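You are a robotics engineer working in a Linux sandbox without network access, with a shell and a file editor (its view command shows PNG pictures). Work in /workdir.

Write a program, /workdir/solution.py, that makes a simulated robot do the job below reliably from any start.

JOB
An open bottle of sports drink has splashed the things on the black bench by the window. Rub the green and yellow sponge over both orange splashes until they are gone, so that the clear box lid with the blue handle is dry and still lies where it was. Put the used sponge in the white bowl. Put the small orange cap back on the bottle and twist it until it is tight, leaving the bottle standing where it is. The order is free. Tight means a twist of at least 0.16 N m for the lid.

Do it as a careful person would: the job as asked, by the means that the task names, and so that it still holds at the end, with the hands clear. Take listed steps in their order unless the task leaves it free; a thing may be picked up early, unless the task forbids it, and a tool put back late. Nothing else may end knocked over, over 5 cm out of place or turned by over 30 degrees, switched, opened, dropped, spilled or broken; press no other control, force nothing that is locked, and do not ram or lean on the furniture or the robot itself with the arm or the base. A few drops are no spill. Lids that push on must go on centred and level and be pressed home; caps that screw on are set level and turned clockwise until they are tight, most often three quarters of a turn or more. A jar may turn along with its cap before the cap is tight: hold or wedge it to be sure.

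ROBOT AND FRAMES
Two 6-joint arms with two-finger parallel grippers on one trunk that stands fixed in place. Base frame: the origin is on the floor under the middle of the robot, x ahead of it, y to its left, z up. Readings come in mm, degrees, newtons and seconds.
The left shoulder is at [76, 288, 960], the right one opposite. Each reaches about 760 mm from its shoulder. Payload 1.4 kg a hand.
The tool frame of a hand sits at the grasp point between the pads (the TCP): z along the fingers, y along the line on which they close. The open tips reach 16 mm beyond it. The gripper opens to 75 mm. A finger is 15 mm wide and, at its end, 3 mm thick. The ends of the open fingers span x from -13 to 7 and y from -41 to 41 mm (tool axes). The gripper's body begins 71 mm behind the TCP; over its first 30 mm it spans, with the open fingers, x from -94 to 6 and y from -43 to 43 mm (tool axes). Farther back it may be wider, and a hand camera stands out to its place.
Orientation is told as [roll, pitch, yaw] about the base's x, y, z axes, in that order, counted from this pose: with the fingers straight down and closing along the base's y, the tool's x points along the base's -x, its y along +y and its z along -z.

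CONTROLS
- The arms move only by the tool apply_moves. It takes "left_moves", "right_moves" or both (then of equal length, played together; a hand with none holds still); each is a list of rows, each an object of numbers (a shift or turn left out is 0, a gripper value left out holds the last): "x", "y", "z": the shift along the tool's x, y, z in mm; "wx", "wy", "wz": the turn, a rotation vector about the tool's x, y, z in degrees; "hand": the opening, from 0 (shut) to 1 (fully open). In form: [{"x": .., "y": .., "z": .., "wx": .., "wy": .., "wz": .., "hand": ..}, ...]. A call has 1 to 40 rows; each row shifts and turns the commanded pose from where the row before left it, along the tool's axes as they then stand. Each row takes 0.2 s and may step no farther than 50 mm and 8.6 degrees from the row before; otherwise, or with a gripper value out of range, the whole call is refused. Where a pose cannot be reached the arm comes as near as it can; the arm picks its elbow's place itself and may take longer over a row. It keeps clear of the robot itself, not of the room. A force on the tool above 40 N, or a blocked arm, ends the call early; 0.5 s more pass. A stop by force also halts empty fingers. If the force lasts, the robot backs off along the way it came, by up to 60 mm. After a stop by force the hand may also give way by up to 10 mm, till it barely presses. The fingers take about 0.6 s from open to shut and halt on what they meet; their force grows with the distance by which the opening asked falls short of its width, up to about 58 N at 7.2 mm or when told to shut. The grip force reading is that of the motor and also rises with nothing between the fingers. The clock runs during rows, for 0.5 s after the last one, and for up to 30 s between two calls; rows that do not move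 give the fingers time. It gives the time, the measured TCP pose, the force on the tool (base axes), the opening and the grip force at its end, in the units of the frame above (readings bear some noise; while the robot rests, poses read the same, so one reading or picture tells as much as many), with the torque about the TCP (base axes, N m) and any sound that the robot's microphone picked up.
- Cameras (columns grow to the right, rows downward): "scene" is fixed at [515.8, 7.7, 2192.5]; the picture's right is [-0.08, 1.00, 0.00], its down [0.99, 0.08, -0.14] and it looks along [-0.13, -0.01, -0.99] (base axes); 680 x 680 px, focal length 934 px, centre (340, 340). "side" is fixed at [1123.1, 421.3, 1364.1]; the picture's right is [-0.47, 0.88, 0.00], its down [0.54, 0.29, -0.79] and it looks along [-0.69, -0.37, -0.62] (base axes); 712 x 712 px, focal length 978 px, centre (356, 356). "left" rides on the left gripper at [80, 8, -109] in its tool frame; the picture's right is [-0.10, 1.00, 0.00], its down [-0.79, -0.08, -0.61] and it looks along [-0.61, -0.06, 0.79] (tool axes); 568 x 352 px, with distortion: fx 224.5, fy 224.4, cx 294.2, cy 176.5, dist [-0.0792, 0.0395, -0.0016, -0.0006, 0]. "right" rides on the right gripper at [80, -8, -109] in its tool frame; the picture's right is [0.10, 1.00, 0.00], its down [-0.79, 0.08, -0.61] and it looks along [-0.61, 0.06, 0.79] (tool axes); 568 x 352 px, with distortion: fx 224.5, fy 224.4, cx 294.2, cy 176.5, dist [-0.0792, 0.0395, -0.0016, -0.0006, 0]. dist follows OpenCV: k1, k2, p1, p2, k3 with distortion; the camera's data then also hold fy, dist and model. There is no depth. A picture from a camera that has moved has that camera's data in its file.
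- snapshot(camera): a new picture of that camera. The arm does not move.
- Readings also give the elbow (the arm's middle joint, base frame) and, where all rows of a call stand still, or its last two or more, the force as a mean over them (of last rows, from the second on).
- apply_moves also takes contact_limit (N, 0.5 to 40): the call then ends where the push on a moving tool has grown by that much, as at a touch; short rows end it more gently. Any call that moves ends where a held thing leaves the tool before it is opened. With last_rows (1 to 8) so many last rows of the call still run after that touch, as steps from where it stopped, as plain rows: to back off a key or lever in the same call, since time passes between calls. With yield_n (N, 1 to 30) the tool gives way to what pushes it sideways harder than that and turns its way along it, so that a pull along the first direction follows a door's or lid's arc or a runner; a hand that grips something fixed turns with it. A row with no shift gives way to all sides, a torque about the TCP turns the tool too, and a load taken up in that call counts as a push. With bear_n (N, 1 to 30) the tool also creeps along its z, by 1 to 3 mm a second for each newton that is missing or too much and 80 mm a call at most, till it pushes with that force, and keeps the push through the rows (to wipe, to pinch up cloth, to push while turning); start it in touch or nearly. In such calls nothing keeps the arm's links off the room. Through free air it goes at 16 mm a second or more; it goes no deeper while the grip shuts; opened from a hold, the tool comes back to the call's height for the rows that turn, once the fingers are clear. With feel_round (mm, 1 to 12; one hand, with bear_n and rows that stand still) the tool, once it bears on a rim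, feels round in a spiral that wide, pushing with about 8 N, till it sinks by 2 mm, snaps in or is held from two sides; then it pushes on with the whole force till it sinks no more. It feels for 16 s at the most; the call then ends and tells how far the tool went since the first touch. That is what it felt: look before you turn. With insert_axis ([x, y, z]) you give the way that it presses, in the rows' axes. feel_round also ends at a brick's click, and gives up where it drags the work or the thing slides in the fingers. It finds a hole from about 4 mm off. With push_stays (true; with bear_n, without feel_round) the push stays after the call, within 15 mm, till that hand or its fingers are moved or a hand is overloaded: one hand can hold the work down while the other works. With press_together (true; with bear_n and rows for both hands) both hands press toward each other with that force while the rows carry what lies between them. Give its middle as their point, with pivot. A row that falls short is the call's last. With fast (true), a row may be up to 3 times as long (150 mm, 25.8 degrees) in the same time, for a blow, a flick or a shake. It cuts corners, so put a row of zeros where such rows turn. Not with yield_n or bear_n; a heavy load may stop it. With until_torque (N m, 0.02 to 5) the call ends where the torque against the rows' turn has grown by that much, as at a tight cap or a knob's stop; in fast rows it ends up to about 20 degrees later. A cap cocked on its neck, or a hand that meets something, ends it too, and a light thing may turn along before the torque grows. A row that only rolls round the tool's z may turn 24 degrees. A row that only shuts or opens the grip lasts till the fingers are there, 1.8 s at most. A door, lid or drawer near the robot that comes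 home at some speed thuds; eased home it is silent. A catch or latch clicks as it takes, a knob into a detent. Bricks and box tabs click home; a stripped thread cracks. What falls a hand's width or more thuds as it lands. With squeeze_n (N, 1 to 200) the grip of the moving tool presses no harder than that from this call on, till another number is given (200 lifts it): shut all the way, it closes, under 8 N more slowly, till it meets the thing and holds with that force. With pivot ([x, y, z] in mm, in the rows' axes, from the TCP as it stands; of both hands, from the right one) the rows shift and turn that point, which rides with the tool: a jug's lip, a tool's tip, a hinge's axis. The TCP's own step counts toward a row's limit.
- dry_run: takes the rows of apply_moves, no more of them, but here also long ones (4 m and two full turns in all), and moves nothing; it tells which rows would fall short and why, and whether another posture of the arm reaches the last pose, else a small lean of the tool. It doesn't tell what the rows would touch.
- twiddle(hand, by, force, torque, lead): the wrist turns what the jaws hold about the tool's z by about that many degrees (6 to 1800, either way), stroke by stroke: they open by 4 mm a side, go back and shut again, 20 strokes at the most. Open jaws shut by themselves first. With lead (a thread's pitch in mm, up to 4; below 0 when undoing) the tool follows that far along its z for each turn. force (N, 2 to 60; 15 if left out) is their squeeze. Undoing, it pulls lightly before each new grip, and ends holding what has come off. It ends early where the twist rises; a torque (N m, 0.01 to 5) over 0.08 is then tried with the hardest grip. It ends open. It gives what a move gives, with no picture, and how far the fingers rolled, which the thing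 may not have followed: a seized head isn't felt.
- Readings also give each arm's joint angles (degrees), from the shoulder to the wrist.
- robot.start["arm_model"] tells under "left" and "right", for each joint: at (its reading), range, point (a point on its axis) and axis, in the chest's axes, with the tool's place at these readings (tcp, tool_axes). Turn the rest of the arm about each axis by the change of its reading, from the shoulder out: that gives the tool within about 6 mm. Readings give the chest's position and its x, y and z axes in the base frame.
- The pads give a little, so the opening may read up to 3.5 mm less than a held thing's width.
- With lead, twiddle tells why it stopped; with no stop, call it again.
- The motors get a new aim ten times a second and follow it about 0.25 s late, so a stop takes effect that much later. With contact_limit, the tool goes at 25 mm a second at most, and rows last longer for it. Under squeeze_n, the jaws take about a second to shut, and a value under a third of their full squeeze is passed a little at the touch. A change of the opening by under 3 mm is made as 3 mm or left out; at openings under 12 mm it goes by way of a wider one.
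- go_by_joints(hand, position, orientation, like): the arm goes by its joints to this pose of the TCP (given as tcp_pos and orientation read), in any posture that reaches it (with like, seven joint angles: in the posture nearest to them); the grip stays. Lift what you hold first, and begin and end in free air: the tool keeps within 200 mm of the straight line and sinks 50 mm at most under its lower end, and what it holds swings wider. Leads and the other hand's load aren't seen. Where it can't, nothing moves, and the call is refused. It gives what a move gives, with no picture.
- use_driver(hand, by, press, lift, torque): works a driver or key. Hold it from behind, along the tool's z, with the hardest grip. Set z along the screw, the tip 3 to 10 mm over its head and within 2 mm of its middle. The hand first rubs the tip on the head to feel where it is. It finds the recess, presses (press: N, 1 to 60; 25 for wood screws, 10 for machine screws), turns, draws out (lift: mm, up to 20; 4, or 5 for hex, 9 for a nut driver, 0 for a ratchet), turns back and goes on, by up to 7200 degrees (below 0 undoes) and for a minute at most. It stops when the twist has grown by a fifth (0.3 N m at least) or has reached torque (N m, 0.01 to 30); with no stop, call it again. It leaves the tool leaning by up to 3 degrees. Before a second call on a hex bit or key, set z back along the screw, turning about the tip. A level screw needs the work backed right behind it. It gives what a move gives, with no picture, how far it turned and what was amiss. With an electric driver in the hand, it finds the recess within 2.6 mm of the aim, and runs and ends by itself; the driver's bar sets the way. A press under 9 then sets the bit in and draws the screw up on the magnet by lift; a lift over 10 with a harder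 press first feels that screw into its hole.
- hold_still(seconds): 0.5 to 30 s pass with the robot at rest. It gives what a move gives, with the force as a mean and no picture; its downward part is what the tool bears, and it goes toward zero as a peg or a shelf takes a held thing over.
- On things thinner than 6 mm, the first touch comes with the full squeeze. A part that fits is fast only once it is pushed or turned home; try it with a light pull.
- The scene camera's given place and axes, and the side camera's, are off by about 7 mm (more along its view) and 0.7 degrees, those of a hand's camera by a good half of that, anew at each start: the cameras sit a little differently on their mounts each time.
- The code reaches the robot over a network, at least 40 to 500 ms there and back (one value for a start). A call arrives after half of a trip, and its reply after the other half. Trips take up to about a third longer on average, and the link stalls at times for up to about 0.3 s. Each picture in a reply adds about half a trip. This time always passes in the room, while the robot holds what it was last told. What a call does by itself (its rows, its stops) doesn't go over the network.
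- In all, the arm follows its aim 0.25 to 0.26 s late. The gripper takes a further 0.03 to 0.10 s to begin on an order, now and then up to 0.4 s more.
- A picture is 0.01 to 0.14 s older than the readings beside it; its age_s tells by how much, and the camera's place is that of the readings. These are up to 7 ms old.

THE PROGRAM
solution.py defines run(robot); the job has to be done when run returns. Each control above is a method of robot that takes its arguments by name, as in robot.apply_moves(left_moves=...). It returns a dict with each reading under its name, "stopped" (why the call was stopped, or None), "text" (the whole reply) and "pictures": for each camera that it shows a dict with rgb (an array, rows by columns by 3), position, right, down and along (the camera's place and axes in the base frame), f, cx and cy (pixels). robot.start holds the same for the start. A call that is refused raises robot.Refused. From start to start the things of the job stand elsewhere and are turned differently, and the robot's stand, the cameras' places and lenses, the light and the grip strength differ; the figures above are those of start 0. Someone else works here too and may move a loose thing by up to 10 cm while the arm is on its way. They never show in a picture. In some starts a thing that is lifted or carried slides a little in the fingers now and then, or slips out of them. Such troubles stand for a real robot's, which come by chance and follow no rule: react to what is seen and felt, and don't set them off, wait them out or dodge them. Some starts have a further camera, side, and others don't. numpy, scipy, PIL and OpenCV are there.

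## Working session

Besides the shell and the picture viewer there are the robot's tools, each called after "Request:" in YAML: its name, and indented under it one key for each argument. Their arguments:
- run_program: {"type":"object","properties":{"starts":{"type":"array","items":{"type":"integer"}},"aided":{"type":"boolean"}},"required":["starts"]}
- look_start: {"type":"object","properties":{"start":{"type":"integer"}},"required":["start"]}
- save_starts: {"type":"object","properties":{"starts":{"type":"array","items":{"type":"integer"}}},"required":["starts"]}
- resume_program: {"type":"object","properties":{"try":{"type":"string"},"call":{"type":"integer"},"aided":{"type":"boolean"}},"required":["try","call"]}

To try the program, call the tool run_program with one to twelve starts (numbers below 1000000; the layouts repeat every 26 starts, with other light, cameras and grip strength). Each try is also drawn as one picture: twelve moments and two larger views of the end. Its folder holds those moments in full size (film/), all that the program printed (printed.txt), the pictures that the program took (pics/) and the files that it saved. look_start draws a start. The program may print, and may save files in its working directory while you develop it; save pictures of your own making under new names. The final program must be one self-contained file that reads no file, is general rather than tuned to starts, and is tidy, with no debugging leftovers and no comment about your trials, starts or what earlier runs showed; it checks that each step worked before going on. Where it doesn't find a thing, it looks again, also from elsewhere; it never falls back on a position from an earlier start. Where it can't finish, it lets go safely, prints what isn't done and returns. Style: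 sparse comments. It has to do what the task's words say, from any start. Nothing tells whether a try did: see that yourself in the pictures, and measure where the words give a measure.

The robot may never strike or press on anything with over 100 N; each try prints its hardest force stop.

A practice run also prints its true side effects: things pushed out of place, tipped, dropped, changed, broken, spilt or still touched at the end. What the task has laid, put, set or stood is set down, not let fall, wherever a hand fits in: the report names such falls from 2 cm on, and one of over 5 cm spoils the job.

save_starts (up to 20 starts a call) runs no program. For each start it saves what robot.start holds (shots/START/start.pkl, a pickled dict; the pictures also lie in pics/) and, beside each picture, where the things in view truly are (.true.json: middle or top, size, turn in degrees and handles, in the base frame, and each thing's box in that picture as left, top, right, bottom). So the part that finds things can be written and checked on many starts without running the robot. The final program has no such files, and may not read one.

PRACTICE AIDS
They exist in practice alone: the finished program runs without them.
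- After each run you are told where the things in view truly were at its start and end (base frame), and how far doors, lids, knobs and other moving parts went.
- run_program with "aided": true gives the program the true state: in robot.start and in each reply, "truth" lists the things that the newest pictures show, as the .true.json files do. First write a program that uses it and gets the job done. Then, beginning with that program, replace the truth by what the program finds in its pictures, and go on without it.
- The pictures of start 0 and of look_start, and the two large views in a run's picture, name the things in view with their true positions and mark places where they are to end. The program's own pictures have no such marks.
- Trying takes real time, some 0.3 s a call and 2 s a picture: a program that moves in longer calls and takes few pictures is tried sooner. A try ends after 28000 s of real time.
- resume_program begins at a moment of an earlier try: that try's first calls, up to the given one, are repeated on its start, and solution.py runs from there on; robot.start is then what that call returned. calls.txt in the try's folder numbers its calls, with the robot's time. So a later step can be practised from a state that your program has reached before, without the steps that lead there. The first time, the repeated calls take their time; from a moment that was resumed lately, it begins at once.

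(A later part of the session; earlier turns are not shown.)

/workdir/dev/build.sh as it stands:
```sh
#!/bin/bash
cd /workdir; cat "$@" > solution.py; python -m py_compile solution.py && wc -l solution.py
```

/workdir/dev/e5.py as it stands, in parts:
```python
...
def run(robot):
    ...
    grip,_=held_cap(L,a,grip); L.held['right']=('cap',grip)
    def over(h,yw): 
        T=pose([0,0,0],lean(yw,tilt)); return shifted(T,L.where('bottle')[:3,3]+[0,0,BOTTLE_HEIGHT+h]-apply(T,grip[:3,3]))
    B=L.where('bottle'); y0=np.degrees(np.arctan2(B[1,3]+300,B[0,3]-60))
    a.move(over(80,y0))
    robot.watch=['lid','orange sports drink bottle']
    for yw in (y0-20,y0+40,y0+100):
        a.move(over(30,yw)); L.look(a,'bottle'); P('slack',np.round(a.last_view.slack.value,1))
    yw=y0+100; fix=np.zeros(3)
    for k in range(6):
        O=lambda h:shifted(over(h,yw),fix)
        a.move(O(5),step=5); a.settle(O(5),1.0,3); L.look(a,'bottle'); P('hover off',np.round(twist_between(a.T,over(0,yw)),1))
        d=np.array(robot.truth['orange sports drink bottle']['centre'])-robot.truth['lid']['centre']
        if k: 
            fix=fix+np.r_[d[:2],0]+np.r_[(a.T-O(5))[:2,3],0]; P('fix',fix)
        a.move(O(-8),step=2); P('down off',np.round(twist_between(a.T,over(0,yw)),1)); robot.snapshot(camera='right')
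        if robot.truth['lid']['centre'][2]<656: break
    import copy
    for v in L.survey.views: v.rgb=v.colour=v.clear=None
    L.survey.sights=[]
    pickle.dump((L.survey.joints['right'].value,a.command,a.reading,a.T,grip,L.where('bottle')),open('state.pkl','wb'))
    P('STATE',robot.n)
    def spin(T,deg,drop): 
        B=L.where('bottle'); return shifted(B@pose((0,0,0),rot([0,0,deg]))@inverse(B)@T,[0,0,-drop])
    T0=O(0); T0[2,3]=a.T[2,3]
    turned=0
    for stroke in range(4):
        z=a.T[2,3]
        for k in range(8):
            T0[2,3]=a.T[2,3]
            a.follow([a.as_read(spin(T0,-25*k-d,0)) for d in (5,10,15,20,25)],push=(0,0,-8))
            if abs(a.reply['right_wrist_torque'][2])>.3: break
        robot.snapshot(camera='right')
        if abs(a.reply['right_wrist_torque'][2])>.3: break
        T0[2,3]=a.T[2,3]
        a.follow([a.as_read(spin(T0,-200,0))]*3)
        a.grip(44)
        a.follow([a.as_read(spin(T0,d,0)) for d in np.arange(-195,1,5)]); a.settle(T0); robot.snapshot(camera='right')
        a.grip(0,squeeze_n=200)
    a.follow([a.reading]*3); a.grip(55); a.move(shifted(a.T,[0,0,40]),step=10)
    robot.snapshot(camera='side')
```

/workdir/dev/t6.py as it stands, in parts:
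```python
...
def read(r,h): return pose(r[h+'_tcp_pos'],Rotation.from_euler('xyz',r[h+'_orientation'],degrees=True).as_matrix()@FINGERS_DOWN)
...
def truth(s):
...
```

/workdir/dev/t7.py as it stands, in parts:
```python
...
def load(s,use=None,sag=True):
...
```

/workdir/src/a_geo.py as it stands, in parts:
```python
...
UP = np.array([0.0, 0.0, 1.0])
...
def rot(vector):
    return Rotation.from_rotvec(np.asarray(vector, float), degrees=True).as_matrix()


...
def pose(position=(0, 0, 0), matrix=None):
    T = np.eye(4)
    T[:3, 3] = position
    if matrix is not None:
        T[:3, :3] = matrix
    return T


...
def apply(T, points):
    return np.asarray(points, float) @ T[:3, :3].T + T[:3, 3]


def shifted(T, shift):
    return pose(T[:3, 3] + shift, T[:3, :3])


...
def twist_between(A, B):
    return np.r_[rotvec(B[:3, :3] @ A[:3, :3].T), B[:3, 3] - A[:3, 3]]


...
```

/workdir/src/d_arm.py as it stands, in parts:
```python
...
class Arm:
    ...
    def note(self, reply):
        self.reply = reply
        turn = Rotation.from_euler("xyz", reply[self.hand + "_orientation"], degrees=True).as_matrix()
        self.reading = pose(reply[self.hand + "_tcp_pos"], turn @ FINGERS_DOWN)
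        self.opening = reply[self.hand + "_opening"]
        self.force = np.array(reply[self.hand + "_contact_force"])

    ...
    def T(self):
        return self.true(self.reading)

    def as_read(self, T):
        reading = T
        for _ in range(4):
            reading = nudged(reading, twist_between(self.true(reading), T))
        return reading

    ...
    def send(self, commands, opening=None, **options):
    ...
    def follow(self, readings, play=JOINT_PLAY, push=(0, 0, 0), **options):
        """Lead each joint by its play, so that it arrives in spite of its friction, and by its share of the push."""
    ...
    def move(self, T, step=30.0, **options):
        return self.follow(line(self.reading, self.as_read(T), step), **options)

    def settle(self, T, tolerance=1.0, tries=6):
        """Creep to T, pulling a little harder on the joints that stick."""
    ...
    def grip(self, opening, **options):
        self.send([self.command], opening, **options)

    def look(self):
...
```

```bash
cd /workdir; grep -v "cand\|^#.*snap\|^places\|^left\|^right" runs/007_start24/log.txt | cut -c1-200 | sed -n '/^held/,$p' | awk '/^#/{printf "\n"} {printf "%s ", $0}' | sed 's/apply_moves right//; s/  */ /g' | cut -c1-290 | head -110; grep "bottle" runs/007_start19/log.txt
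```

```text
held 1.0 23 [-6. -0. 19.16] [-0.272 -0.017 -0.962] was [-4.8 0. 18.41] [-0.25 -0.016 -0.968] truth {'bowl': ([420.0, -60.0, 463.0], 90.0), 'sponge': ([474.0, 90.0, 456.0], None), 'bottle': ([384.0, -312.0, 546.0], 50.0), 'cap': ([477.0, -203.0, 447.0], 91.0), 'lid': ([420.0, 330.0, 447.0],
#37 6 {} t 54.2 [466.6, -198.0, 471.6] [-2.5, -11.1, -40.4] F [2.4, 0.8, -4.8] M [0.0, 0.02, 0.04] op 30.4 36.1 
#38 13 {} t 57.4 [474.0, -196.6, 766.9] [-1.8, -11.4, -40.6] F [-1.5, 0.4, -2.3] M [0.06, -0.06, 0.0] op 30.4 35.7 held 0.96 23 [-4.87 -0.28 21.7 ] [-0.286 -0.01 -0.958] was [-6. -0. 19.16] [-0.272 -0.017 -0.962] 
#40 11 {} t 60.2 [377.8, -307.9, 754.8] [1.7, -11.6, -3.9] F [3.2, 0.9, -1.8] M [-0.01, 0.05, -0.02] op 30.4 35.3 
#41 7 {} t 62.2 [378.0, -305.3, 701.9] [0.7, -11.1, -23.3] F [-4.3, 0.1, 3.5] M [0.05, 0.06, 0.02] op 30.4 35.6 TRUE [([386.0, -310.0, 692.0], 111.0, 3), ([384.0, -312.0, 546.0], 50.0, 0)] pred bottle 0.85 34 40 [ 0.5 -0. 0.1 -2.9 -0.8 -2.2] slack [ 0. -0.1 0. 0.6 1.2 0.1] 
#43 15 {} t 65.9 [376.8, -316.2, 699.9] [3.6, -13.3, 35.6] F [-1.0, 2.0, 1.2] M [-0.07, -0.01, -0.05] op 30.4 35.7 TRUE [([385.0, -311.0, 689.0], 171.0, 3), ([384.0, -312.0, 546.0], 50.0, 0)] pred bottle 0.72 29 40 [-0.2 0.4 -0.1 -1.2 -1. -1.5] slack [ 0. -0. 0. 0.1 0.3 0.2] 
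#45 15 {} t 69.6 [384.0, -321.8, 700.6] [3.9, -17.0, 94.7] F [-5.2, 1.0, 2.4] M [-0.02, 0.0, -0.03] op 30.4 35.4 TRUE [([385.0, -312.0, 689.0], -129.0, 3), ([384.0, -312.0, 546.0], 50.0, 0)] pred bottle 0.75 30 40 [-0.8 -0.3 -0.2 -0.1 -1. -1.6] slack [ 0. -0. -0. 0.3 -0.2 -0.1] 
#47 8 {} t 71.9 [380.5, -320.5, 675.3] [4.2, -17.1, 95.0] F [-0.2, 1.2, 2.3] M [0.03, 0.04, 0.0] op 30.4 35.5 TRUE [([381.0, -311.0, 664.0], -129.0, 4), ([384.0, -312.0, 546.0], 50.0, 0)] 
#48 5 {} t 73.5 [381.4, -322.1, 676.2] [3.9, -16.8, 94.5] F [0.1, 0.5, -1.9] M [0.02, -0.03, 0.03] op 30.4 35.7 TRUE [([382.0, -312.0, 665.0], -129.0, 3), ([384.0, -312.0, 546.0], 50.0, 0)] 
#49 5 {} t 75.0 [384.4, -321.4, 677.3] [3.4, -16.8, 95.1] F [-1.0, -0.3, -1.7] M [-0.03, -0.01, -0.07] op 30.4 36.0 TRUE [([385.0, -312.0, 666.0], -129.0, 3), ([384.0, -312.0, 546.0], 50.0, 0)] pred bottle 1.0 24 24 [ 0.1 0.1 -0.1 0.3 -0.3 3.5] hover off [ 0.1 -0.3 -0. -1.3 1.1 -3. ] 
#51 9 {} t 77.5 [383.2, -320.1, 671.2] [3.7, -16.8, 94.9] F [-4.0, -0.2, 8.5] M [0.03, -0.1, 0.01] op 30.4 35.6 TRUE [([384.0, -311.0, 660.0], -129.0, 3), ([384.0, -312.0, 547.0], 50.0, 0)] down off [ 0.1 -0.5 0.1 1.6 -0.2 2.5] 
#53 5 {} t 79.2 [383.1, -320.9, 677.9] [3.7, -16.9, 94.9] F [3.7, 0.0, -4.5] M [-0.01, -0.02, 0.04] op 30.4 35.4 TRUE [([384.0, -311.0, 666.0], -129.0, 3), ([384.0, -312.0, 546.0], 50.0, 0)] 
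#54 2 {} t 80.2 [384.3, -320.4, 678.7] [3.2, -16.8, 95.1] F [3.1, -0.6, -2.2] M [0.0, 0.01, -0.01] op 30.4 35.5 TRUE [([385.0, -311.0, 667.0], -129.0, 3), ([384.0, -312.0, 546.0], 50.0, 0)] pred bottle 1.0 26 26 [ 0.2 0.2 -0.1 0.1 -0.6 3.4] hover off [ 0. -0.2 0. -1.2 0.2 -4.2] fix [ 0.185
#56 10 {} t 82.9 [379.8, -320.8, 671.5] [4.1, -17.0, 94.7] F [-3.7, 0.7, 9.0] M [-0.03, -0.08, 0.0] op 30.4 35.4 TRUE [([380.0, -311.0, 660.0], -129.0, 3), ([385.0, -312.0, 547.0], 50.0, 0)] down off [-0.1 -1. 0.2 5.1 0.5 2.6] 
#58 5 {} t 84.6 [380.4, -321.2, 678.1] [4.2, -16.8, 94.9] F [0.5, 0.0, -2.4] M [0.0, 0.0, -0.03] op 30.4 35.7 TRUE [([381.0, -312.0, 667.0], -129.0, 3), ([384.0, -312.0, 546.0], 50.0, 0)] 
#59 5 {} t 86.1 [383.9, -321.6, 678.3] [3.3, -16.8, 95.1] F [2.4, -0.4, -2.3] M [-0.02, -0.02, -0.03] op 30.4 35.4 TRUE [([384.0, -312.0, 667.0], -129.0, 3), ([384.0, -312.0, 546.0], 50.0, 0)] 
#60 2 {} t 87.1 [383.8, -321.4, 678.4] [3.3, -16.8, 95.2] F [1.9, -0.4, -3.3] M [-0.06, 0.04, 0.0] op 30.4 34.6 TRUE [([384.0, -312.0, 667.0], -129.0, 3), ([384.0, -312.0, 546.0], 50.0, 0)] 
#61 2 {} t 88.1 [384.8, -321.3, 678.5] [3.0, -16.7, 95.0] F [2.1, -1.0, -2.8] M [0.01, -0.02, 0.01] op 30.4 35.5 TRUE [([385.0, -312.0, 667.0], -129.0, 3), ([384.0, -312.0, 546.0], 50.0, 0)] pred bottle 1.0 25 25 [ 0.3 0.1 -0. 0.2 -0.7 2.7] hover off [ 0.1 0. 0.3 -1.7 0.7 -4.4] fix [ 0.708
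#63 10 {} t 90.8 [385.5, -321.4, 670.5] [3.5, -16.8, 95.0] F [-0.3, 0.6, 6.5] M [0.03, 0.1, 0.0] op 30.4 35.5 TRUE [([386.0, -312.0, 659.0], -129.0, 3), ([384.0, -312.0, 546.0], 50.0, 0)] down off [-0. -0.5 0.1 -0.7 0.7 3.3] 
#65 5 {} t 92.4 [384.0, -321.2, 677.6] [3.4, -16.8, 95.0] F [0.0, -0.2, -1.9] M [0.01, -0.06, -0.02] op 30.4 35.6 TRUE [([385.0, -312.0, 666.0], -129.0, 3), ([384.0, -312.0, 546.0], 50.0, 0)] 
#66 2 {} t 93.4 [385.3, -321.2, 677.5] [3.0, -16.8, 95.1] F [2.3, -0.6, -1.1] M [-0.04, 0.02, -0.01] op 30.4 35.4 TRUE [([386.0, -312.0, 666.0], -129.0, 3), ([384.0, -312.0, 546.0], 50.0, 0)] 
#67 2 {} t 94.3 [386.4, -322.6, 679.0] [3.3, -16.6, 95.0] F [-2.3, 1.3, 0.3] M [-0.03, 0.04, -0.03] op 30.4 35.7 TRUE [([387.0, -312.0, 668.0], -129.0, 3), ([384.0, -312.0, 546.0], 50.0, 0)] 
#68 2 {} t 95.3 [386.4, -321.1, 678.9] [2.9, -16.5, 95.3] F [2.7, -0.8, -1.5] M [0.0, 0.03, 0.02] op 30.4 35.7 TRUE [([387.0, -312.0, 668.0], -129.0, 3), ([384.0, -312.0, 546.0], 50.0, 0)] pred bottle 1.0 25 25 [ 0.1 0.1 0. 0.1 -0.3 2.8] hover off [ 0.2 0. -0.1 -3.1 0.8 -4.2] fix [ 0.08933
#70 10 {} t 98.0 [384.9, -321.4, 669.9] [3.0, -16.7, 95.3] F [-0.1, -0.2, 5.8] M [0.0, 0.13, 0.04] op 30.4 35.1 TRUE [([385.0, -312.0, 659.0], -129.0, 3), ([384.0, -312.0, 546.0], 50.0, 0)] down off [ 0. -0. -0. -0.1 1.2 4.3] 
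#72 5 {} t 99.7 [381.7, -320.6, 677.6] [3.6, -16.8, 94.9] F [0.6, -0.2, -2.2] M [-0.02, -0.05, -0.03] op 30.4 35.5 TRUE [([382.0, -312.0, 666.0], -129.0, 3), ([384.0, -312.0, 546.0], 50.0, 0)] 
#73 5 {} t 101.2 [387.6, -320.7, 679.5] [3.0, -16.7, 95.3] F [-0.4, -0.3, -2.1] M [-0.02, -0.01, -0.01] op 30.4 36.0 TRUE [([388.0, -312.0, 668.0], -129.0, 3), ([384.0, -312.0, 546.0], 50.0, 0)] 
#74 2 {} t 102.2 [385.3, -320.9, 678.7] [3.1, -16.7, 95.2] F [3.7, 0.2, -3.0] M [0.0, 0.02, 0.02] op 30.4 36.2 TRUE [([386.0, -312.0, 668.0], -129.0, 3), ([384.0, -312.0, 546.0], 50.0, 0)] pred bottle 1.0 25 25 [ 0.2 0.2 0.2 0.1 -0.5 2.4] hover off [ 0.1 -0.1 0.1 -2.1 0.6 -4.3] fix [ 0.051
#76 10 {} t 104.9 [382.6, -320.7, 671.2] [3.7, -16.8, 95.0] F [-2.1, 0.6, 7.2] M [0.0, -0.12, -0.01] op 30.4 35.4 TRUE [([383.0, -312.0, 660.0], -129.0, 3), ([385.0, -312.0, 547.0], 50.0, 0)] down off [-0. -0.7 0.1 2.4 0.3 3. ] 
#78 5 {} t 106.6 [383.4, -320.3, 678.3] [3.5, -16.8, 95.1] F [5.0, -1.1, -4.5] M [-0.02, 0.04, 0.03] op 30.4 35.4 TRUE [([384.0, -312.0, 667.0], -129.0, 3), ([384.0, -312.0, 546.0], 50.0, 0)] 
#79 2 {} t 107.6 [384.0, -321.3, 678.6] [3.3, -16.8, 95.0] F [1.3, -0.2, -2.6] M [-0.03, -0.02, -0.03] op 30.4 36.1 TRUE [([384.0, -312.0, 667.0], -129.0, 3), ([384.0, -312.0, 546.0], 50.0, 0)] 
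#80 2 {} t 108.5 [384.6, -320.6, 679.0] [3.0, -16.8, 95.3] F [2.4, -1.4, -2.4] M [-0.03, 0.07, -0.02] op 30.4 35.6 TRUE [([385.0, -312.0, 668.0], -129.0, 3), ([384.0, -312.0, 546.0], 50.0, 0)] pred bottle 1.0 26 26 [ 0.2 0.1 0.1 0. -0.4 2.2] hover off [ 0. -0.1 -0. -1.6 0.2 -4.1] fix [ 0.6
#82 10 {} t 111.2 [379.9, -320.1, 671.5] [4.1, -17.0, 95.1] F [-3.8, -0.1, 7.0] M [-0.02, -0.13, 0.01] op 30.4 35.6 TRUE [([380.0, -311.0, 660.0], -129.0, 3), ([385.0, -312.0, 547.0], 50.0, 1)] down off [-0.2 -1.1 -0.2 5.2 -0.2 2.9] STATE 83 
#84 5 {} t 112.9 [380.2, -318.5, 670.5] [3.7, -15.6, 70.6] F [0.9, 0.0, 6.3] M [-0.06, -0.04, 0.06] op 30.4 35.0 TRUE [([385.0, -310.0, 660.0], -154.0, 3), ([384.0, -312.0, 547.0], 50.0, 0)] 
#85 5 {} t 114.5 [381.2, -318.9, 669.7] [2.4, -14.5, 46.1] F [0.9, -0.9, 4.8] M [0.06, -0.02, 0.09] op 30.4 35.7 TRUE [([390.0, -313.0, 660.0], -179.0, 2), ([384.0, -312.0, 546.0], 50.0, 0)] 
#86 5 {} t 116.1 [379.6, -319.5, 669.2] [0.9, -13.5, 21.4] F [0.3, -1.8, 5.0] M [0.05, -0.04, 0.09] op 30.4 35.8 TRUE [([390.0, -318.0, 660.0], 156.0, 2), ([384.0, -312.0, 547.0], 50.0, 0)] 
#87 5 {} t 117.7 [377.5, -317.0, 669.4] [-0.3, -13.1, -3.6] F [3.3, -1.8, 4.8] M [0.04, 0.02, 0.11] op 30.4 35.5 TRUE [([388.0, -320.0, 660.0], 131.0, 2), ([384.0, -311.0, 547.0], 50.0, 1)] 
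#88 5 {} t 119.2 [377.8, -312.4, 669.4] [-1.5, -12.8, -28.3] F [1.2, -2.4, 9.6] M [-0.01, 0.0, 0.09] op 30.4 35.7 TRUE [([387.0, -319.0, 660.0], 106.0, 1), ([384.0, -309.0, 547.0], 49.0, 2)] 
#89 5 {} t 120.8 [377.8, -308.6, 670.1] [-2.6, -13.4, -52.7] F [-3.6, -0.9, 11.4] M [-0.08, -0.1, 0.06] op 30.4 34.9 TRUE [([384.0, -318.0, 661.0], 81.0, 1), ([385.0, -307.0, 547.0], 49.0, 3)] 
#90 5 {} t 122.4 [382.0, -304.5, 670.9] [-3.0, -13.9, -78.0] F [-2.5, -2.3, 10.5] M [0.03, -0.08, 0.05] op 30.4 35.8 TRUE [([384.0, -314.0, 661.0], 56.0, 1), ([387.0, -303.0, 548.0], 44.0, 5)] 
#91 5 {} t 124.2 [384.6, -302.6, 671.9] [-3.4, -15.3, -102.9] F [-4.6, -2.4, 11.2] M [0.0, -0.08, 0.07] op 30.4 35.9 TRUE [([383.0, -312.0, 661.0], 31.0, 1), ([389.0, -302.0, 548.0], 39.0, 6)] 
#93 3 {} t 125.5 [384.7, -301.4, 672.4] [-3.2, -14.7, -103.1] F [1.0, -0.2, -1.3] M [-0.01, 0.02, 0.05] op 30.4 35.8 TRUE [([382.0, -310.0, 661.0], 31.0, 1), ([389.0, -301.0, 548.0], 39.0, 6)] 
#94 1 {} t 126.4 [385.5, -301.4, 672.4] [-3.1, -14.6, -103.2] F [-0.2, 1.3, -0.8] M [-0.04, 0.08, -0.01] op 44.4 0.1 TEXT ['heard: thud, thud'] TRUE [([382.0, -310.0, 661.0], 31.0, 1), ([381.0, -309.0, 547.0], 39.0, 0)] 
#95 40 {} t 135.0 [383.8, -320.0, 671.4] [3.5, -16.7, 95.2] F [-1.1, 0.5, 0.3] M [0.08, -0.04, -0.08] op 44.4 0.0 TRUE [([382.0, -310.0, 661.0], 31.0, 1), ([381.0, -309.0, 546.0], 39.0, 0)] 
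#96 2 {} t 136.0 [384.1, -320.5, 671.8] [3.1, -16.8, 95.3] F [-0.2, -1.3, -1.4] M [0.0, -0.05, 0.04] op 44.4 0.0 TRUE [([382.0, -310.0, 661.0], 31.0, 1), ([381.0, -309.0, 546.0], 39.0, 0)] 
#97 2 {} t 137.0 [386.2, -321.6, 673.2] [3.1, -16.5, 95.0] F [0.6, 0.7, -1.3] M [-0.02, -0.03, -0.05] op 44.4 0.1 TRUE [([382.0, -310.0, 661.0], 31.0, 1), ([381.0, -309.0, 546.0], 39.0, 0)] 
#98 2 {} t 137.9 [386.3, -320.6, 672.7] [3.0, -16.5, 95.4] F [2.4, -0.3, -1.4] M [0.0, 0.04, -0.04] op 44.4 0.1 TRUE [([382.0, -310.0, 661.0], 31.0, 1), ([381.0, -309.0, 546.0], 39.0, 0)] 
#100 1 {'squeeze_n': 200} t 139.2 [385.6, -320.2, 672.7] [3.0, -16.8, 95.4] F [2.5, -0.3, -1.3] M [0.01, 0.04, -0.01] op 0.0 40.5 TRUE [([382.0, -310.0, 661.0], 31.0, 1), ([381.0, -309.0, 546.0], 39.0, 0)] 
#101 5 {} t 140.8 [375.3, -320.9, 667.1] [4.0, -15.1, 70.5] F [0.6, 0.8, 0.3] M [0.03, -0.1, 0.02] op 0.0 40.1 TRUE [([382.0, -310.0, 661.0], 31.0, 1), ([381.0, -309.0, 546.0], 39.0, 0)] 
#102 5 {} t 142.4 [377.7, -319.5, 666.2] [2.7, -13.8, 45.8] F [1.0, -0.2, 3.1] M [-0.01, -0.02, 0.08] op 0.0 40.2 TRUE [([382.0, -310.0, 661.0], 31.0, 1), ([381.0, -309.0, 546.0], 39.0, 0)] 
#103 5 {} t 144.0 [375.5, -317.2, 666.2] [1.9, -13.1, 21.0] F [1.3, 0.1, 2.1] M [-0.06, -0.04, 0.11] op 0.0 40.3 TRUE [([382.0, -310.0, 661.0], 31.0, 1), ([381.0, -309.0, 546.0], 39.0, 0)] 
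#104 5 {} t 145.5 [373.1, -311.8, 666.2] [1.1, -12.4, -3.9] F [1.7, -1.2, 2.6] M [0.0, 0.01, 0.1] op 0.0 40.2 TRUE [([382.0, -310.0, 661.0], 31.0, 1), ([381.0, -309.0, 546.0], 39.0, 0)] 
#105 5 {} t 147.1 [366.0, -305.9, 656.6] [-0.8, -10.5, -28.3] F [-1.9, -1.1, 3.0] M [0.04, 0.01, 0.08] op 0.0 40.2 TRUE [([382.0, -310.0, 661.0], 31.0, 1), ([375.0, -310.0, 548.0], 31.0, 3)] 
#106 5 {} t 148.7 [375.2, -306.5, 653.4] [-2.2, -12.5, -53.0] F [-2.8, -0.1, 11.4] M [-0.02, -0.29, 0.0] op 0.0 39.8 TRUE [([382.0, -310.0, 661.0], 31.0, 1), ([377.0, -311.0, 546.0], 18.0, 0)] 
#107 5 {} t 150.3 [379.7, -304.1, 654.6] [-3.4, -14.1, -77.3] F [-2.3, -1.2, 12.1] M [-0.05, -0.04, 0.14] op 0.0 39.2 TRUE [([382.0, -310.0, 661.0], 31.0, 1), ([380.0, -308.0, 546.0], -6.0, 0)] 
#108 5 {} t 151.9 [380.4, -302.5, 655.0] [-4.2, -15.5, -102.0] F [-3.7, -1.3, 11.3] M [-0.14, -0.12, 0.11] op 0.0 38.8 TRUE [([382.0, -310.0, 661.0], 31.0, 1), ([379.0, -306.0, 547.0], -30.0, 0)] 
#110 3 {} t 153.1 [381.2, -303.2, 655.6] [-4.2, -15.5, -102.5] F [-5.4, 0.3, 1.4] M [-0.06, 0.07, 0.09] op 0.0 39.2 TRUE [([382.0, -310.0, 661.0], 31.0, 1), ([379.0, -306.0, 547.0], -31.0, 0)] 
#111 1 {} t 158.9 [380.9, -302.5, 655.4] [-4.2, -15.4, -102.7] F [-0.2, -0.4, 3.0] M [-0.06, 0.03, 0.05] op 0.0 0.1 TRUE [([382.0, -310.0, 661.0], 31.0, 1), ([379.0, -306.0, 547.0], -32.0, 0)] 
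#112 40 {} t 167.5 [385.4, -315.3, 655.6] [2.7, -18.1, 95.1] F [-3.5, 1.5, 3.1] M [0.18, -0.07, -0.07] op 0.0 0.2 TRUE [([382.0, -310.0, 661.0], 31.0, 1), ([388.0, -310.0, 547.0], 168.0, 0)] 
#113 5 {} t 169.1 [385.3, -315.5, 655.6] [2.7, -18.1, 95.4] F [-1.9, 1.7, 3.0] M [0.16, -0.15, -0.02] op 0.0 0.1 TRUE [([382.0, -310.0, 661.0], 31.0, 1), ([387.0, -310.0, 547.0], 168.0, 0)] 
#114 5 {} t 170.7 [386.1, -315.7, 655.6] [3.0, -18.2, 95.3] F [-3.4, 2.0, 4.3] M [0.15, -0.13, 0.05] op 0.0 0.0 TRUE [([382.0, -310.0, 661.0], 31.0, 1), ([388.0, -310.0, 547.0], 169.0, 0)] 
#115 5 {} t 172.2 [385.7, -316.0, 655.7] [2.4, -18.1, 95.4] F [3.8, 1.1, -3.1] M [0.13, 0.02, 0.06] op 0.0 0.1 TRUE [([382.0, -310.0, 661.0], 31.0, 1), ([387.0, -310.0, 547.0], 168.0, 0)] 
#116 5 {} t 173.8 [385.6, -316.0, 655.5] [2.8, -18.1, 95.3] F [-3.4, 0.5, 3.4] M [0.15, -0.15, 0.0] op 0.0 0.1 TRUE [([382.0, -310.0, 661.0], 31.0, 1), ([388.0, -310.0, 547.0], 168.0, 0)] 
#117 5 {} t 175.4 [387.0, -316.0, 655.8] [2.9, -18.1, 95.0] F [0.7, 0.5, 2.8] M [0.15, -0.05, 0.01] op 0.0 0.2 TRUE [([382.0, -310.0, 661.0], 31.0, 1), ([388.0, -310.0, 547.0], 168.0, 0)] 
#118 5 {} t 176.9 [385.8, -316.0, 655.9] [2.7, -18.0, 95.3] F [4.2, 0.5, -5.0] M [0.19, -0.1, -0.05] op 0.0 0.1 TRUE [([382.0, -310.0, 661.0], 31.0, 1), ([388.0, -310.0, 547.0], 168.0, 0)] 
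#120 1 {'squeeze_n': 200} t 177.8 [385.8, -316.0, 655.7] [2.7, -18.0, 95.3] F [1.0, 0.7, -1.7] M [0.23, -0.04, -0.01] op 0.0 0.1 TRUE [([382.0, -310.0, 661.0], 31.0, 1), ([388.0, -310.0, 547.0], 168.0, 0)] 
#121 5 {} t 179.4 [385.2, -317.5, 655.1] [2.8, -16.7, 71.1] F [2.2, -0.3, 6.0] M [0.17, 0.04, 0.08] op 0.0 0.1 TRUE [([382.0, -310.0, 661.0], 31.0, 1), ([389.0, -313.0, 547.0], 144.0, 0)] 
#122 5 {} t 181.0 [381.7, -316.1, 654.5] [2.7, -15.3, 46.2] F [2.5, -0.7, 5.5] M [0.16, 0.04, 0.12] op 0.0 0.0 TRUE [([382.0, -310.0, 661.0], 31.0, 1), ([387.0, -315.0, 547.0], 119.0, 0)] 
#123 5 {} t 182.6 [380.0, -314.9, 654.2] [2.1, -14.1, 21.6] F [-0.4, -1.6, 3.9] M [0.02, -0.19, 0.16] op 0.0 0.0 TRUE [([382.0, -310.0, 661.0], 31.0, 1), ([385.0, -315.0, 547.0], 94.0, 0)] 
#124 5 {} t 184.2 [377.6, -312.3, 654.1] [0.8, -13.2, -3.4] F [0.2, -1.6, 5.9] M [0.01, -0.16, 0.11] op 0.0 0.0 TRUE [([382.0, -310.0, 661.0], 31.0, 1), ([382.0, -314.0, 547.0], 68.0, 0)] 
#125 5 {} t 185.7 [379.3, -308.2, 654.1] [-0.8, -12.8, -28.0] F [-3.1, -2.2, 12.6] M [-0.06, -0.28, 0.08] op 0.0 0.1 TRUE [([382.0, -310.0, 661.0], 31.0, 1), ([383.0, -312.0, 547.0], 43.0, 0)] 
#126 5 {} t 187.3 [379.3, -306.8, 654.3] [-2.1, -13.4, -52.3] F [-2.7, -1.5, 11.5] M [-0.03, 0.03, 0.15] op 0.0 0.0 TRUE [([382.0, -310.0, 661.0], 31.0, 1), ([382.0, -311.0, 547.0], 19.0, 0)] 
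#127 5 {} t 188.9 [380.3, -304.5, 654.7] [-3.3, -14.4, -77.2] F [-3.4, -2.3, 11.9] M [-0.06, 0.01, 0.15] op 0.0 0.2 TRUE [([382.0, -310.0, 661.0], 31.0, 1), ([381.0, -309.0, 547.0], -6.0, 0)] 
#128 5 {} t 190.6 [382.2, -302.8, 655.3] [-4.0, -15.6, -102.2] F [-4.5, -1.7, 12.6] M [-0.18, -0.11, 0.15] op 0.0 0.1 TRUE [([382.0, -310.0, 661.0], 31.0, 1), ([381.0, -307.0, 547.0], -31.0, 0)] 
#130 3 {} t 191.8 [382.5, -303.8, 655.9] [-3.7, -15.5, -102.7] F [0.9, 0.3, -0.8] M [-0.13, 0.15, 0.08] op 0.0 0.0 TRUE [([382.0, -310.0, 661.0], 31.0, 1), ([381.0, -307.0, 547.0], -31.0, 0)] 
#131 1 {} t 197.4 [382.7, -304.2, 656.0] [-3.7, -15.5, -102.9] F [0.8, 0.2, -0.8] M [-0.15, 0.18, 0.03] op 0.0 0.0 TRUE [([382.0, -310.0, 661.0], 31.0, 1), ([381.0, -307.0, 547.0], -32.0, 0)] 
#132 40 {} t 206.6 [386.5, -317.0, 656.1] [3.0, -18.0, 95.1] F [2.5, 0.1, 1.8] M [0.12, -0.06, 0.01] op 0.0 0.0 TRUE [([382.0, -310.0, 661.0], 31.0, 1), ([388.0, -311.0, 547.0], 168.0, 0)] 
#133 5 {} t 208.3 [384.5, -315.4, 655.9] [2.8, -17.9, 95.6] F [-1.3, 0.1, -1.3] M [0.15, -0.01, 0.04] op 0.0 0.1 TRUE [([382.0, -310.0, 661.0], 31.0, 1), ([387.0, -311.0, 547.0], 169.0, 0)] 
#134 5 {} t 210.3 [386.4, -316.9, 656.3] [3.1, -17.8, 95.1] F [1.4, -1.3, 5.0] M [0.18, -0.09, -0.04] op 0.0 0.2 TRUE [([382.0, -310.0, 661.0], 31.0, 1), ([387.0, -312.0, 547.0], 168.0, 0)] 
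#135 5 {} t 211.8 [384.7, -317.5, 656.1] [2.9, -17.7, 95.2] F [-1.1, 0.6, -1.8] M [0.22, -0.04, 0.0] op 0.0 0.0 TRUE [([382.0, -310.0, 661.0], 31.0, 1), ([387.0, -312.0, 547.0], 168.0, 0)] 
#136 5 {} t 213.4 [385.6, -316.8, 656.1] [3.0, -17.7, 95.3] F [-0.1, -0.4, 2.5] M [0.19, -0.03, 0.04] op 0.0 0.0 TRUE [([382.0, -310.0, 661.0], 31.0, 1), ([387.0, -312.0, 547.0], 168.0, 0)] 
#137 5 {} t 215.0 [385.3, -317.2, 656.0] [3.0, -17.7, 95.2] F [1.4, -0.5, 2.5] M [0.22, -0.12, 0.03] op 0.0 0.1 TRUE [([382.0, -310.0, 661.0], 31.0, 1), ([387.0, -312.0, 547.0], 168.0, 0)] 
#138 5 {} t 216.6 [384.7, -317.7, 656.0] [3.1, -17.6, 95.2] F [-1.1, 0.9, 5.1] M [0.21, -0.17, 0.01] op 0.0 0.1 TRUE [([382.0, -310.0, 661.0], 31.0, 1), ([387.0, -312.0, 547.0], 168.0, 0)] 
#140 1 {'squeeze_n': 200} t 217.4 [384.8, -317.9, 656.1] [3.1, -17.6, 95.2] F [0.0, 0.1, 3.0] M [0.2, -0.12, 0.03] op 0.0 0.0 TRUE [([382.0, -310.0, 661.0], 31.0, 1), ([387.0, -312.0, 547.0], 168.0, 0)] 
#141 5 {} t 219.0 [382.8, -317.6, 655.5] [3.2, -16.3, 70.9] F [2.3, 0.0, 5.2] M [0.19, 0.06, 0.08] op 0.0 0.0 TRUE [([382.0, -310.0, 661.0], 31.0, 1), ([386.0, -313.0, 547.0], 144.0, 0)] 
#142 5 {} t 220.6 [381.5, -316.8, 654.9] [3.1, -15.0, 46.1] F [2.8, -1.4, 4.8] M [0.09, 0.04, 0.09] op 0.0 0.0 TRUE [([382.0, -310.0, 661.0], 31.0, 1), ([386.0, -315.0, 547.0], 119.0, 0)] 
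#143 5 {} t 222.2 [378.3, -315.0, 654.5] [2.2, -13.8, 21.3] F [2.2, -1.9, 5.1] M [0.06, 0.06, 0.11] op 0.0 0.1 TRUE [([382.0, -310.0, 661.0], 31.0, 1), ([383.0, -315.0, 547.0], 94.0, 0)] 
#144 5 {} t 223.8 [376.4, -312.7, 654.4] [1.1, -12.8, -3.5] F [1.3, -0.1, 4.7] M [-0.05, -0.18, 0.09] op 0.0 0.0 TRUE [([382.0, -310.0, 661.0], 31.0, 1), ([381.0, -315.0, 547.0], 69.0, 0)] 
#145 5 {} t 225.3 [376.3, -308.7, 654.3] [-0.5, -12.5, -28.1] F [-4.4, -2.1, 14.3] M [-0.02, -0.23, 0.15] op 0.0 0.0 TRUE [([382.0, -310.0, 661.0], 31.0, 1), ([380.0, -312.0, 547.0], 44.0, 0)] 
#146 5 {} t 226.9 [378.0, -305.7, 654.8] [-1.9, -12.9, -52.6] F [-2.1, -0.9, 10.3] M [0.02, -0.09, 0.1] op 0.0 0.1 TRUE [([382.0, -310.0, 661.0], 31.0, 1), ([380.0, -310.0, 547.0], 19.0, 0)] 
#147 5 {} t 228.6 [381.2, -302.1, 655.3] [-3.1, -13.9, -77.4] F [-0.3, 0.2, 10.4] M [-0.11, -0.15, 0.13] op 0.0 0.0 TRUE [([382.0, -310.0, 661.0], 31.0, 1), ([382.0, -306.0, 547.0], -6.0, 0)] 
#148 5 {} t 230.2 [382.7, -303.3, 655.8] [-3.7, -15.4, -102.2] F [-3.6, -0.6, 11.9] M [0.0, -0.02, 0.11] op 0.0 0.0 TRUE [([382.0, -310.0, 661.0], 31.0, 1), ([382.0, -306.0, 547.0], -30.0, 0)] 
#150 3 {} t 231.4 [383.8, -302.4, 656.2] [-3.7, -15.3, -102.3] F [-3.0, -1.3, 2.9] M [-0.11, -0.01, 0.08] op 0.0 0.2 TRUE [([382.0, -310.0, 661.0], 31.0, 1), ([382.0, -306.0, 547.0], -31.0, 0)] 
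#151 1 {} t 239.0 [384.2, -302.0, 656.3] [-3.7, -15.4, -102.7] F [2.3, -0.4, 1.9] M [0.03, 0.0, 0.01] op 0.0 0.0 TRUE [([382.0, -310.0, 661.0], 31.0, 1), ([382.0, -306.0, 547.0], -31.0, 0)] 
#152 40 {} t 247.6 [386.4, -317.5, 656.1] [2.9, -17.6, 95.1] F [-2.8, 1.8, 1.6] M [0.01, 0.0, -0.12] op 0.0 0.1 TRUE [([382.0, -310.0, 661.0], 31.0, 1), ([389.0, -312.0, 547.0], 169.0, 0)] 
#153 5 {} t 249.5 [386.1, -317.5, 656.2] [2.5, -17.6, 95.3] F [0.8, 1.2, -0.4] M [0.0, 0.0, -0.07] op 0.0 0.0 TRUE [([382.0, -310.0, 661.0], 31.0, 1), ([388.0, -312.0, 547.0], 169.0, 0)] 
#154 5 {} t 251.1 [386.3, -317.6, 656.1] [2.7, -17.7, 95.3] F [0.0, 0.3, 0.0] M [0.09, 0.01, -0.08] op 0.0 0.1 TRUE [([382.0, -310.0, 661.0], 31.0, 1), ([389.0, -312.0, 547.0], 169.0, 0)] 
#155 5 {} t 252.7 [386.3, -317.1, 656.3] [2.6, -17.5, 95.2] F [2.4, 0.3, -4.6] M [0.28, -0.01, 0.0] op 0.0 0.1 TRUE [([382.0, -310.0, 661.0], 31.0, 1), ([389.0, -312.0, 547.0], 169.0, 0)] 
#156 5 {} t 254.2 [386.1, -318.4, 656.3] [2.9, -17.5, 95.2] F [-1.5, 1.5, 2.6] M [0.12, -0.07, -0.07] op 0.0 0.0 TRUE [([382.0, -310.0, 661.0], 31.0, 1), ([388.0, -313.0, 547.0], 169.0, 0)] 
#157 2 {} t 255.2 [386.2, -317.5, 656.3] [2.7, -17.3, 95.4] F [1.5, -0.4, 0.1] M [0.21, 0.05, 0.01] op 0.0 0.0 TRUE [([382.0, -310.0, 661.0], 31.0, 1), ([388.0, -313.0, 547.0], 169.0, 0)] 
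#158 5 {} t 257.3 [385.7, -320.1, 656.8] [2.9, -16.9, 95.2] F [1.0, 0.4, -2.6] M [0.11, 0.06, -0.03] op 0.0 0.1 TRUE [([382.0, -310.0, 661.0], 31.0, 1), ([387.0, -316.0, 547.0], 169.0, 1)] 
#160 1 {'squeeze_n': 200} t 258.1 [385.6, -320.2, 656.7] [2.9, -16.9, 95.2] F [0.6, 0.7, -1.8] M [0.13, 0.03, -0.06] op 0.0 0.0 TRUE [([382.0, -310.0, 661.0], 31.0, 1), ([387.0, -316.0, 547.0], 169.0, 1)] 
#161 3 {} t 259.3 [385.6, -320.2, 656.7] [2.9, -16.9, 95.2] F [0.9, 0.6, -2.6] M [0.11, 0.02, -0.05] op 0.0 0.0 TRUE [([382.0, -310.0, 661.0], 31.0, 1), ([387.0, -316.0, 547.0], 169.0, 1)] 
#162 1 {} t 264.9 [385.7, -320.4, 656.8] [2.9, -16.9, 95.2] F [-0.4, 0.9, -1.3] M [0.11, -0.01, 0.01] op 0.2 0.1 TRUE [([382.0, -310.0, 661.0], 31.0, 1), ([387.0, -316.0, 547.0], 169.0, 1)] 
#163 8 {} t 267.4 [374.8, -321.0, 691.5] [5.0, -16.7, 94.7] F [1.9, -0.7, -7.3] M [0.03, 0.02, 0.04] op 0.2 0.2 TRUE [([382.0, -310.0, 661.0], 31.0, 1), ([372.0, -319.0, 581.0], 169.0, 2)] 
    cand bottle 0.79 0.75 [ 363. -311.] False
    cand bottle 0.36 0.96 [ 382. -310.] False
    cand bottle 0.79 0.75 [ 378. -314.] False
truth {'bowl': ([394.0, -59.0, 463.0], -91.0), 'sponge': ([492.0, 99.0, 456.0], None), 'bottle': ([373.0, -312.0, 546.0], 81.0), 'cap': ([530.0, -200.0, 447.0], 90.0), 'lid': ([470.0, 330.0, 447.0], 90.0)}
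```

```bash
cd /workdir; cat > dev/dbg.py <<'EOF'
import pickle,glob,time
np.set_printoptions(linewidth=200,suppress=True)
LOG=open('log.txt','w')
RESUME=None
def P(*a): print(*a,file=LOG); LOG.flush()
def records(d):
    f=open(f'/workdir/runs/{d}/rec.pkl','rb'); out=[]
    while True:
        try: out.append(pickle.load(f))
        except EOFError: break
    for n,k,r in out:
        for c,p in r['pictures'].items():
            if 'png' in p: p['rgb']=cv2.imdecode(p['png'],1)
    if 'rgb' not in out[0][2]['pictures']['scene']:
        files=[x for x in sorted(glob.glob(f'/workdir/runs/{d}/pics/*.png')) if '/000_' not in x]
        for c,p in out[0][2]['pictures'].items(): p['rgb']=cv2.imread(f'/workdir/runs/{d}/pics/000_{c}.png')[...,::-1]
        for n,k,r in out[1:]:
            for c,p in r['pictures'].items(): p['rgb']=cv2.imread(files.pop(0))[...,::-1]
    return out
class Spy:
    def __init__(s,robot):
        s.r=robot; s.Refused=getattr(robot,'Refused',RuntimeError); s.truth={}; s.n=0; s.watch=[]
        s.old=records(RESUME[0])[:RESUME[1]+1] if RESUME else []
        s.start=s.old[0][2] if s.old else robot.start
        s.rec=open('rec.pkl','wb'); s.see(s.start); s.keep('start',{},s.start)
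    def keep(s,name,k,r):
        r=dict(r); r['pictures']={c:{**{a:b for a,b in p.items() if a!='rgb'},'png':cv2.imencode('.png',np.asarray(p['rgb'],np.uint8))[1]} for c,p in r.get('pictures',{}).items()}
        pickle.dump((name,k,r),s.rec); s.rec.flush()
    def see(s,r):
        for t in r.get('truth') or []: s.truth[t['name']]=t
    def __getattr__(s,name):
        def call(**k):
            s.n+=1
            if s.n<len(s.old):
                assert s.old[s.n][0]==name,(s.n,name,s.old[s.n][0]); r=s.old[s.n][2]
            else: r=getattr(s.r,name)(**k)
            s.see(r); s.keep(name,k,r)
            if name=='snapshot': P(f'#{s.n} snap',k['camera'])
            else:
                h=k.get('hand') or ('left' if 'left_moves' in k else 'right')
                opts={a:(np.round(b,2).tolist() if isinstance(b,(list,float)) else b) for a,b in k.items() if not a.endswith('_moves')}
                n=len(k.get(h+'_moves',[]))
                extra=[l for l in r['text'].split('\n') if not l.startswith(('left_','right_','chest','time')) and 'joints allow' not in l]
                tr=[(*t['centre'],t.get('yaw'),t.get('tilt')) for t in [s.truth.get(n) for n in s.watch] if t]
                tr=' '.join('('+','.join('%g'%x for x in t if x is not None)+')' for t in tr)
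                f=lambda v:'['+' '.join('%g'%x for x in v)+']'
                if h+'_tcp_pos' in r:
                    P(f'#{s.n}',name if name!='apply_moves' else '',h[0],n,opts or '','t%.0f'%r['time'],f(r[h+'_tcp_pos']),f(r[h+'_orientation']),'F',f(r[h+'_contact_force']),'M',f(r[h+'_wrist_torque']),'op',r[h+'_opening'],r[h+'_grasp_force'],'STOP '+str(r['stopped']) if r['stopped'] else '',tr,extra or '')
            return r
        return call
    def t(s,name): 
        t=s.truth.get(name); return t and (t.get('centre'),t.get('yaw'))
EOF
python - <<'EOF'
s=open('/workdir/dev/e5.py').read()
s=s[:s.index("    yw=y0+100; fix")]
s+='''    yw=y0+100
    O=lambda h:over(h,yw)
    a.move(O(5),step=5); a.settle(O(5),1.0,3); L.look(a,'bottle'); P('hover off',np.round(twist_between(a.T,over(0,yw)),1))
    # the cap's real place in the hand, from the truth
    H=lambda h,d=(0,0,0):shifted(O(h),np.array([-1.3,.5,-4.3])+d)
    def tilted(T,axis,deg):
        c=apply(T,grip[:3,3])-np.array([-1.3,.5,-4.3]); return pose(c,rot(np.array(axis)*deg))@pose(-c)@T
    def show(tag): P(tag,np.round(twist_between(a.T,H(0)),1))
    for trial,(ex,ey) in enumerate([(0,0),(1.5,0),(-1.5,0),(0,1.5),(0,-1.5),(2,2),(-2,-2),(3,0)]):
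        P('TRIAL',ex,ey); e=np.array([ex,ey,0])
        low=rot([0,0,yw])@[1.,0,0]; axis=np.cross(UP,low)
        A=lambda d,h,deg:tilted(H(h,e+d*low),axis,deg)
        a.move(A(3,5,8),step=3); a.settle(A(3,5,8),1.5,2); show('hover')
        a.move(A(3,0,8),step=1.5); show('down')
        a.follow([a.as_read(A(d,-1,8)) for d in np.linspace(3,-3,7)],push=(0,0,-2)); show('hook')
        a.follow([a.as_read(A(-3+3*k,-1-5*k,8-8*k)) for k in np.linspace(0,1,9)],push=(0,0,-2)); show('level')
        robot.snapshot(camera='right')
        a.move(shifted(a.T,[0,0,12]),step=2)
    for trial,(ex,ey) in enumerate([(1.5,0),(0,-2),(-2,2)]):
        P('FEEL',ex,ey); e=np.array([ex,ey,0])
        a.move(H(2,e),step=3); a.settle(H(2,e),1.5,2)
        a.send([a.command]*3,bear_n=6,feel_round=4,insert_axis=[float(x) for x in a.T[:3,:3].T@[0,0,-1]]); show('felt')
        robot.snapshot(camera='right')
        r=robot.go_by_joints(hand='right',position=(a.reading[:3,3]+[0,0,14]).tolist(),orientation=a.reply['right_orientation']); a.command=shifted(a.reading,[0,0,14]); a.note(r)
'''
open('/workdir/dev/e6.py','w').write("RESUME=('007_start24',50)\n"+s)
EOF
dev/build.sh src/a_geo.py dev/dbg.py src/b_vis.py src/c_map.py src/d_arm.py src/e_room.py src/f_see.py dev/e6.py; sed -n 48,52p runs/007_start24/calls.txt
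```

```text
810 solution.py
48 73.5 s apply_moves
49 75.0 s apply_moves
50 75.1 s snapshot
51 77.5 s apply_moves
52 77.6 s snapshot
```

Request:
resume_program:
  try: "007_start24"
  call: 50
  aided: true

```text
start 24: the program ran to its end; ended at 242 s after 75 calls; force stops 0; side effects: sports drink/cap is still touched; picture: runs/008_start24/film.png
truly, at the start (base frame, mm): sponge middle [474.0, 90.0, 456.0]; plastic bowl middle [420.0, -60.0, 463.0], turned 90.0 degrees; orange sports drink bottle middle [384.0, -312.0, 546.0], turned 50.0 degrees; lid middle [480.0, -200.0, 447.0], turned 90.0 degrees; bench box carry handle middle [433.0, 330.0, 458.0], turned to -0.0 degrees (shut 0.0, open 92.0); box lid middle [420.0, 330.0, 447.0], turned 90.0 degrees
truly, at the end (base frame, mm): sponge middle [474.0, 90.0, 456.0]; plastic bowl middle [420.0, -60.0, 463.0], turned 90.0 degrees; orange sports drink bottle middle [372.0, -311.0, 546.0], turned 50.0 degrees; lid middle [379.0, -309.0, 668.0], turned -129.0 degrees; bench box carry handle middle [433.0, 330.0, 458.0], turned to -0.0 degrees (shut 0.0, open 92.0); box lid middle [420.0, 330.0, 447.0], turned 90.0 degrees
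truly, parts that move: bench box carry handle turns from 0 (shut) to 92 (open) degrees: -0 at the start, -0 to -0 on the way, -0 at the end
```

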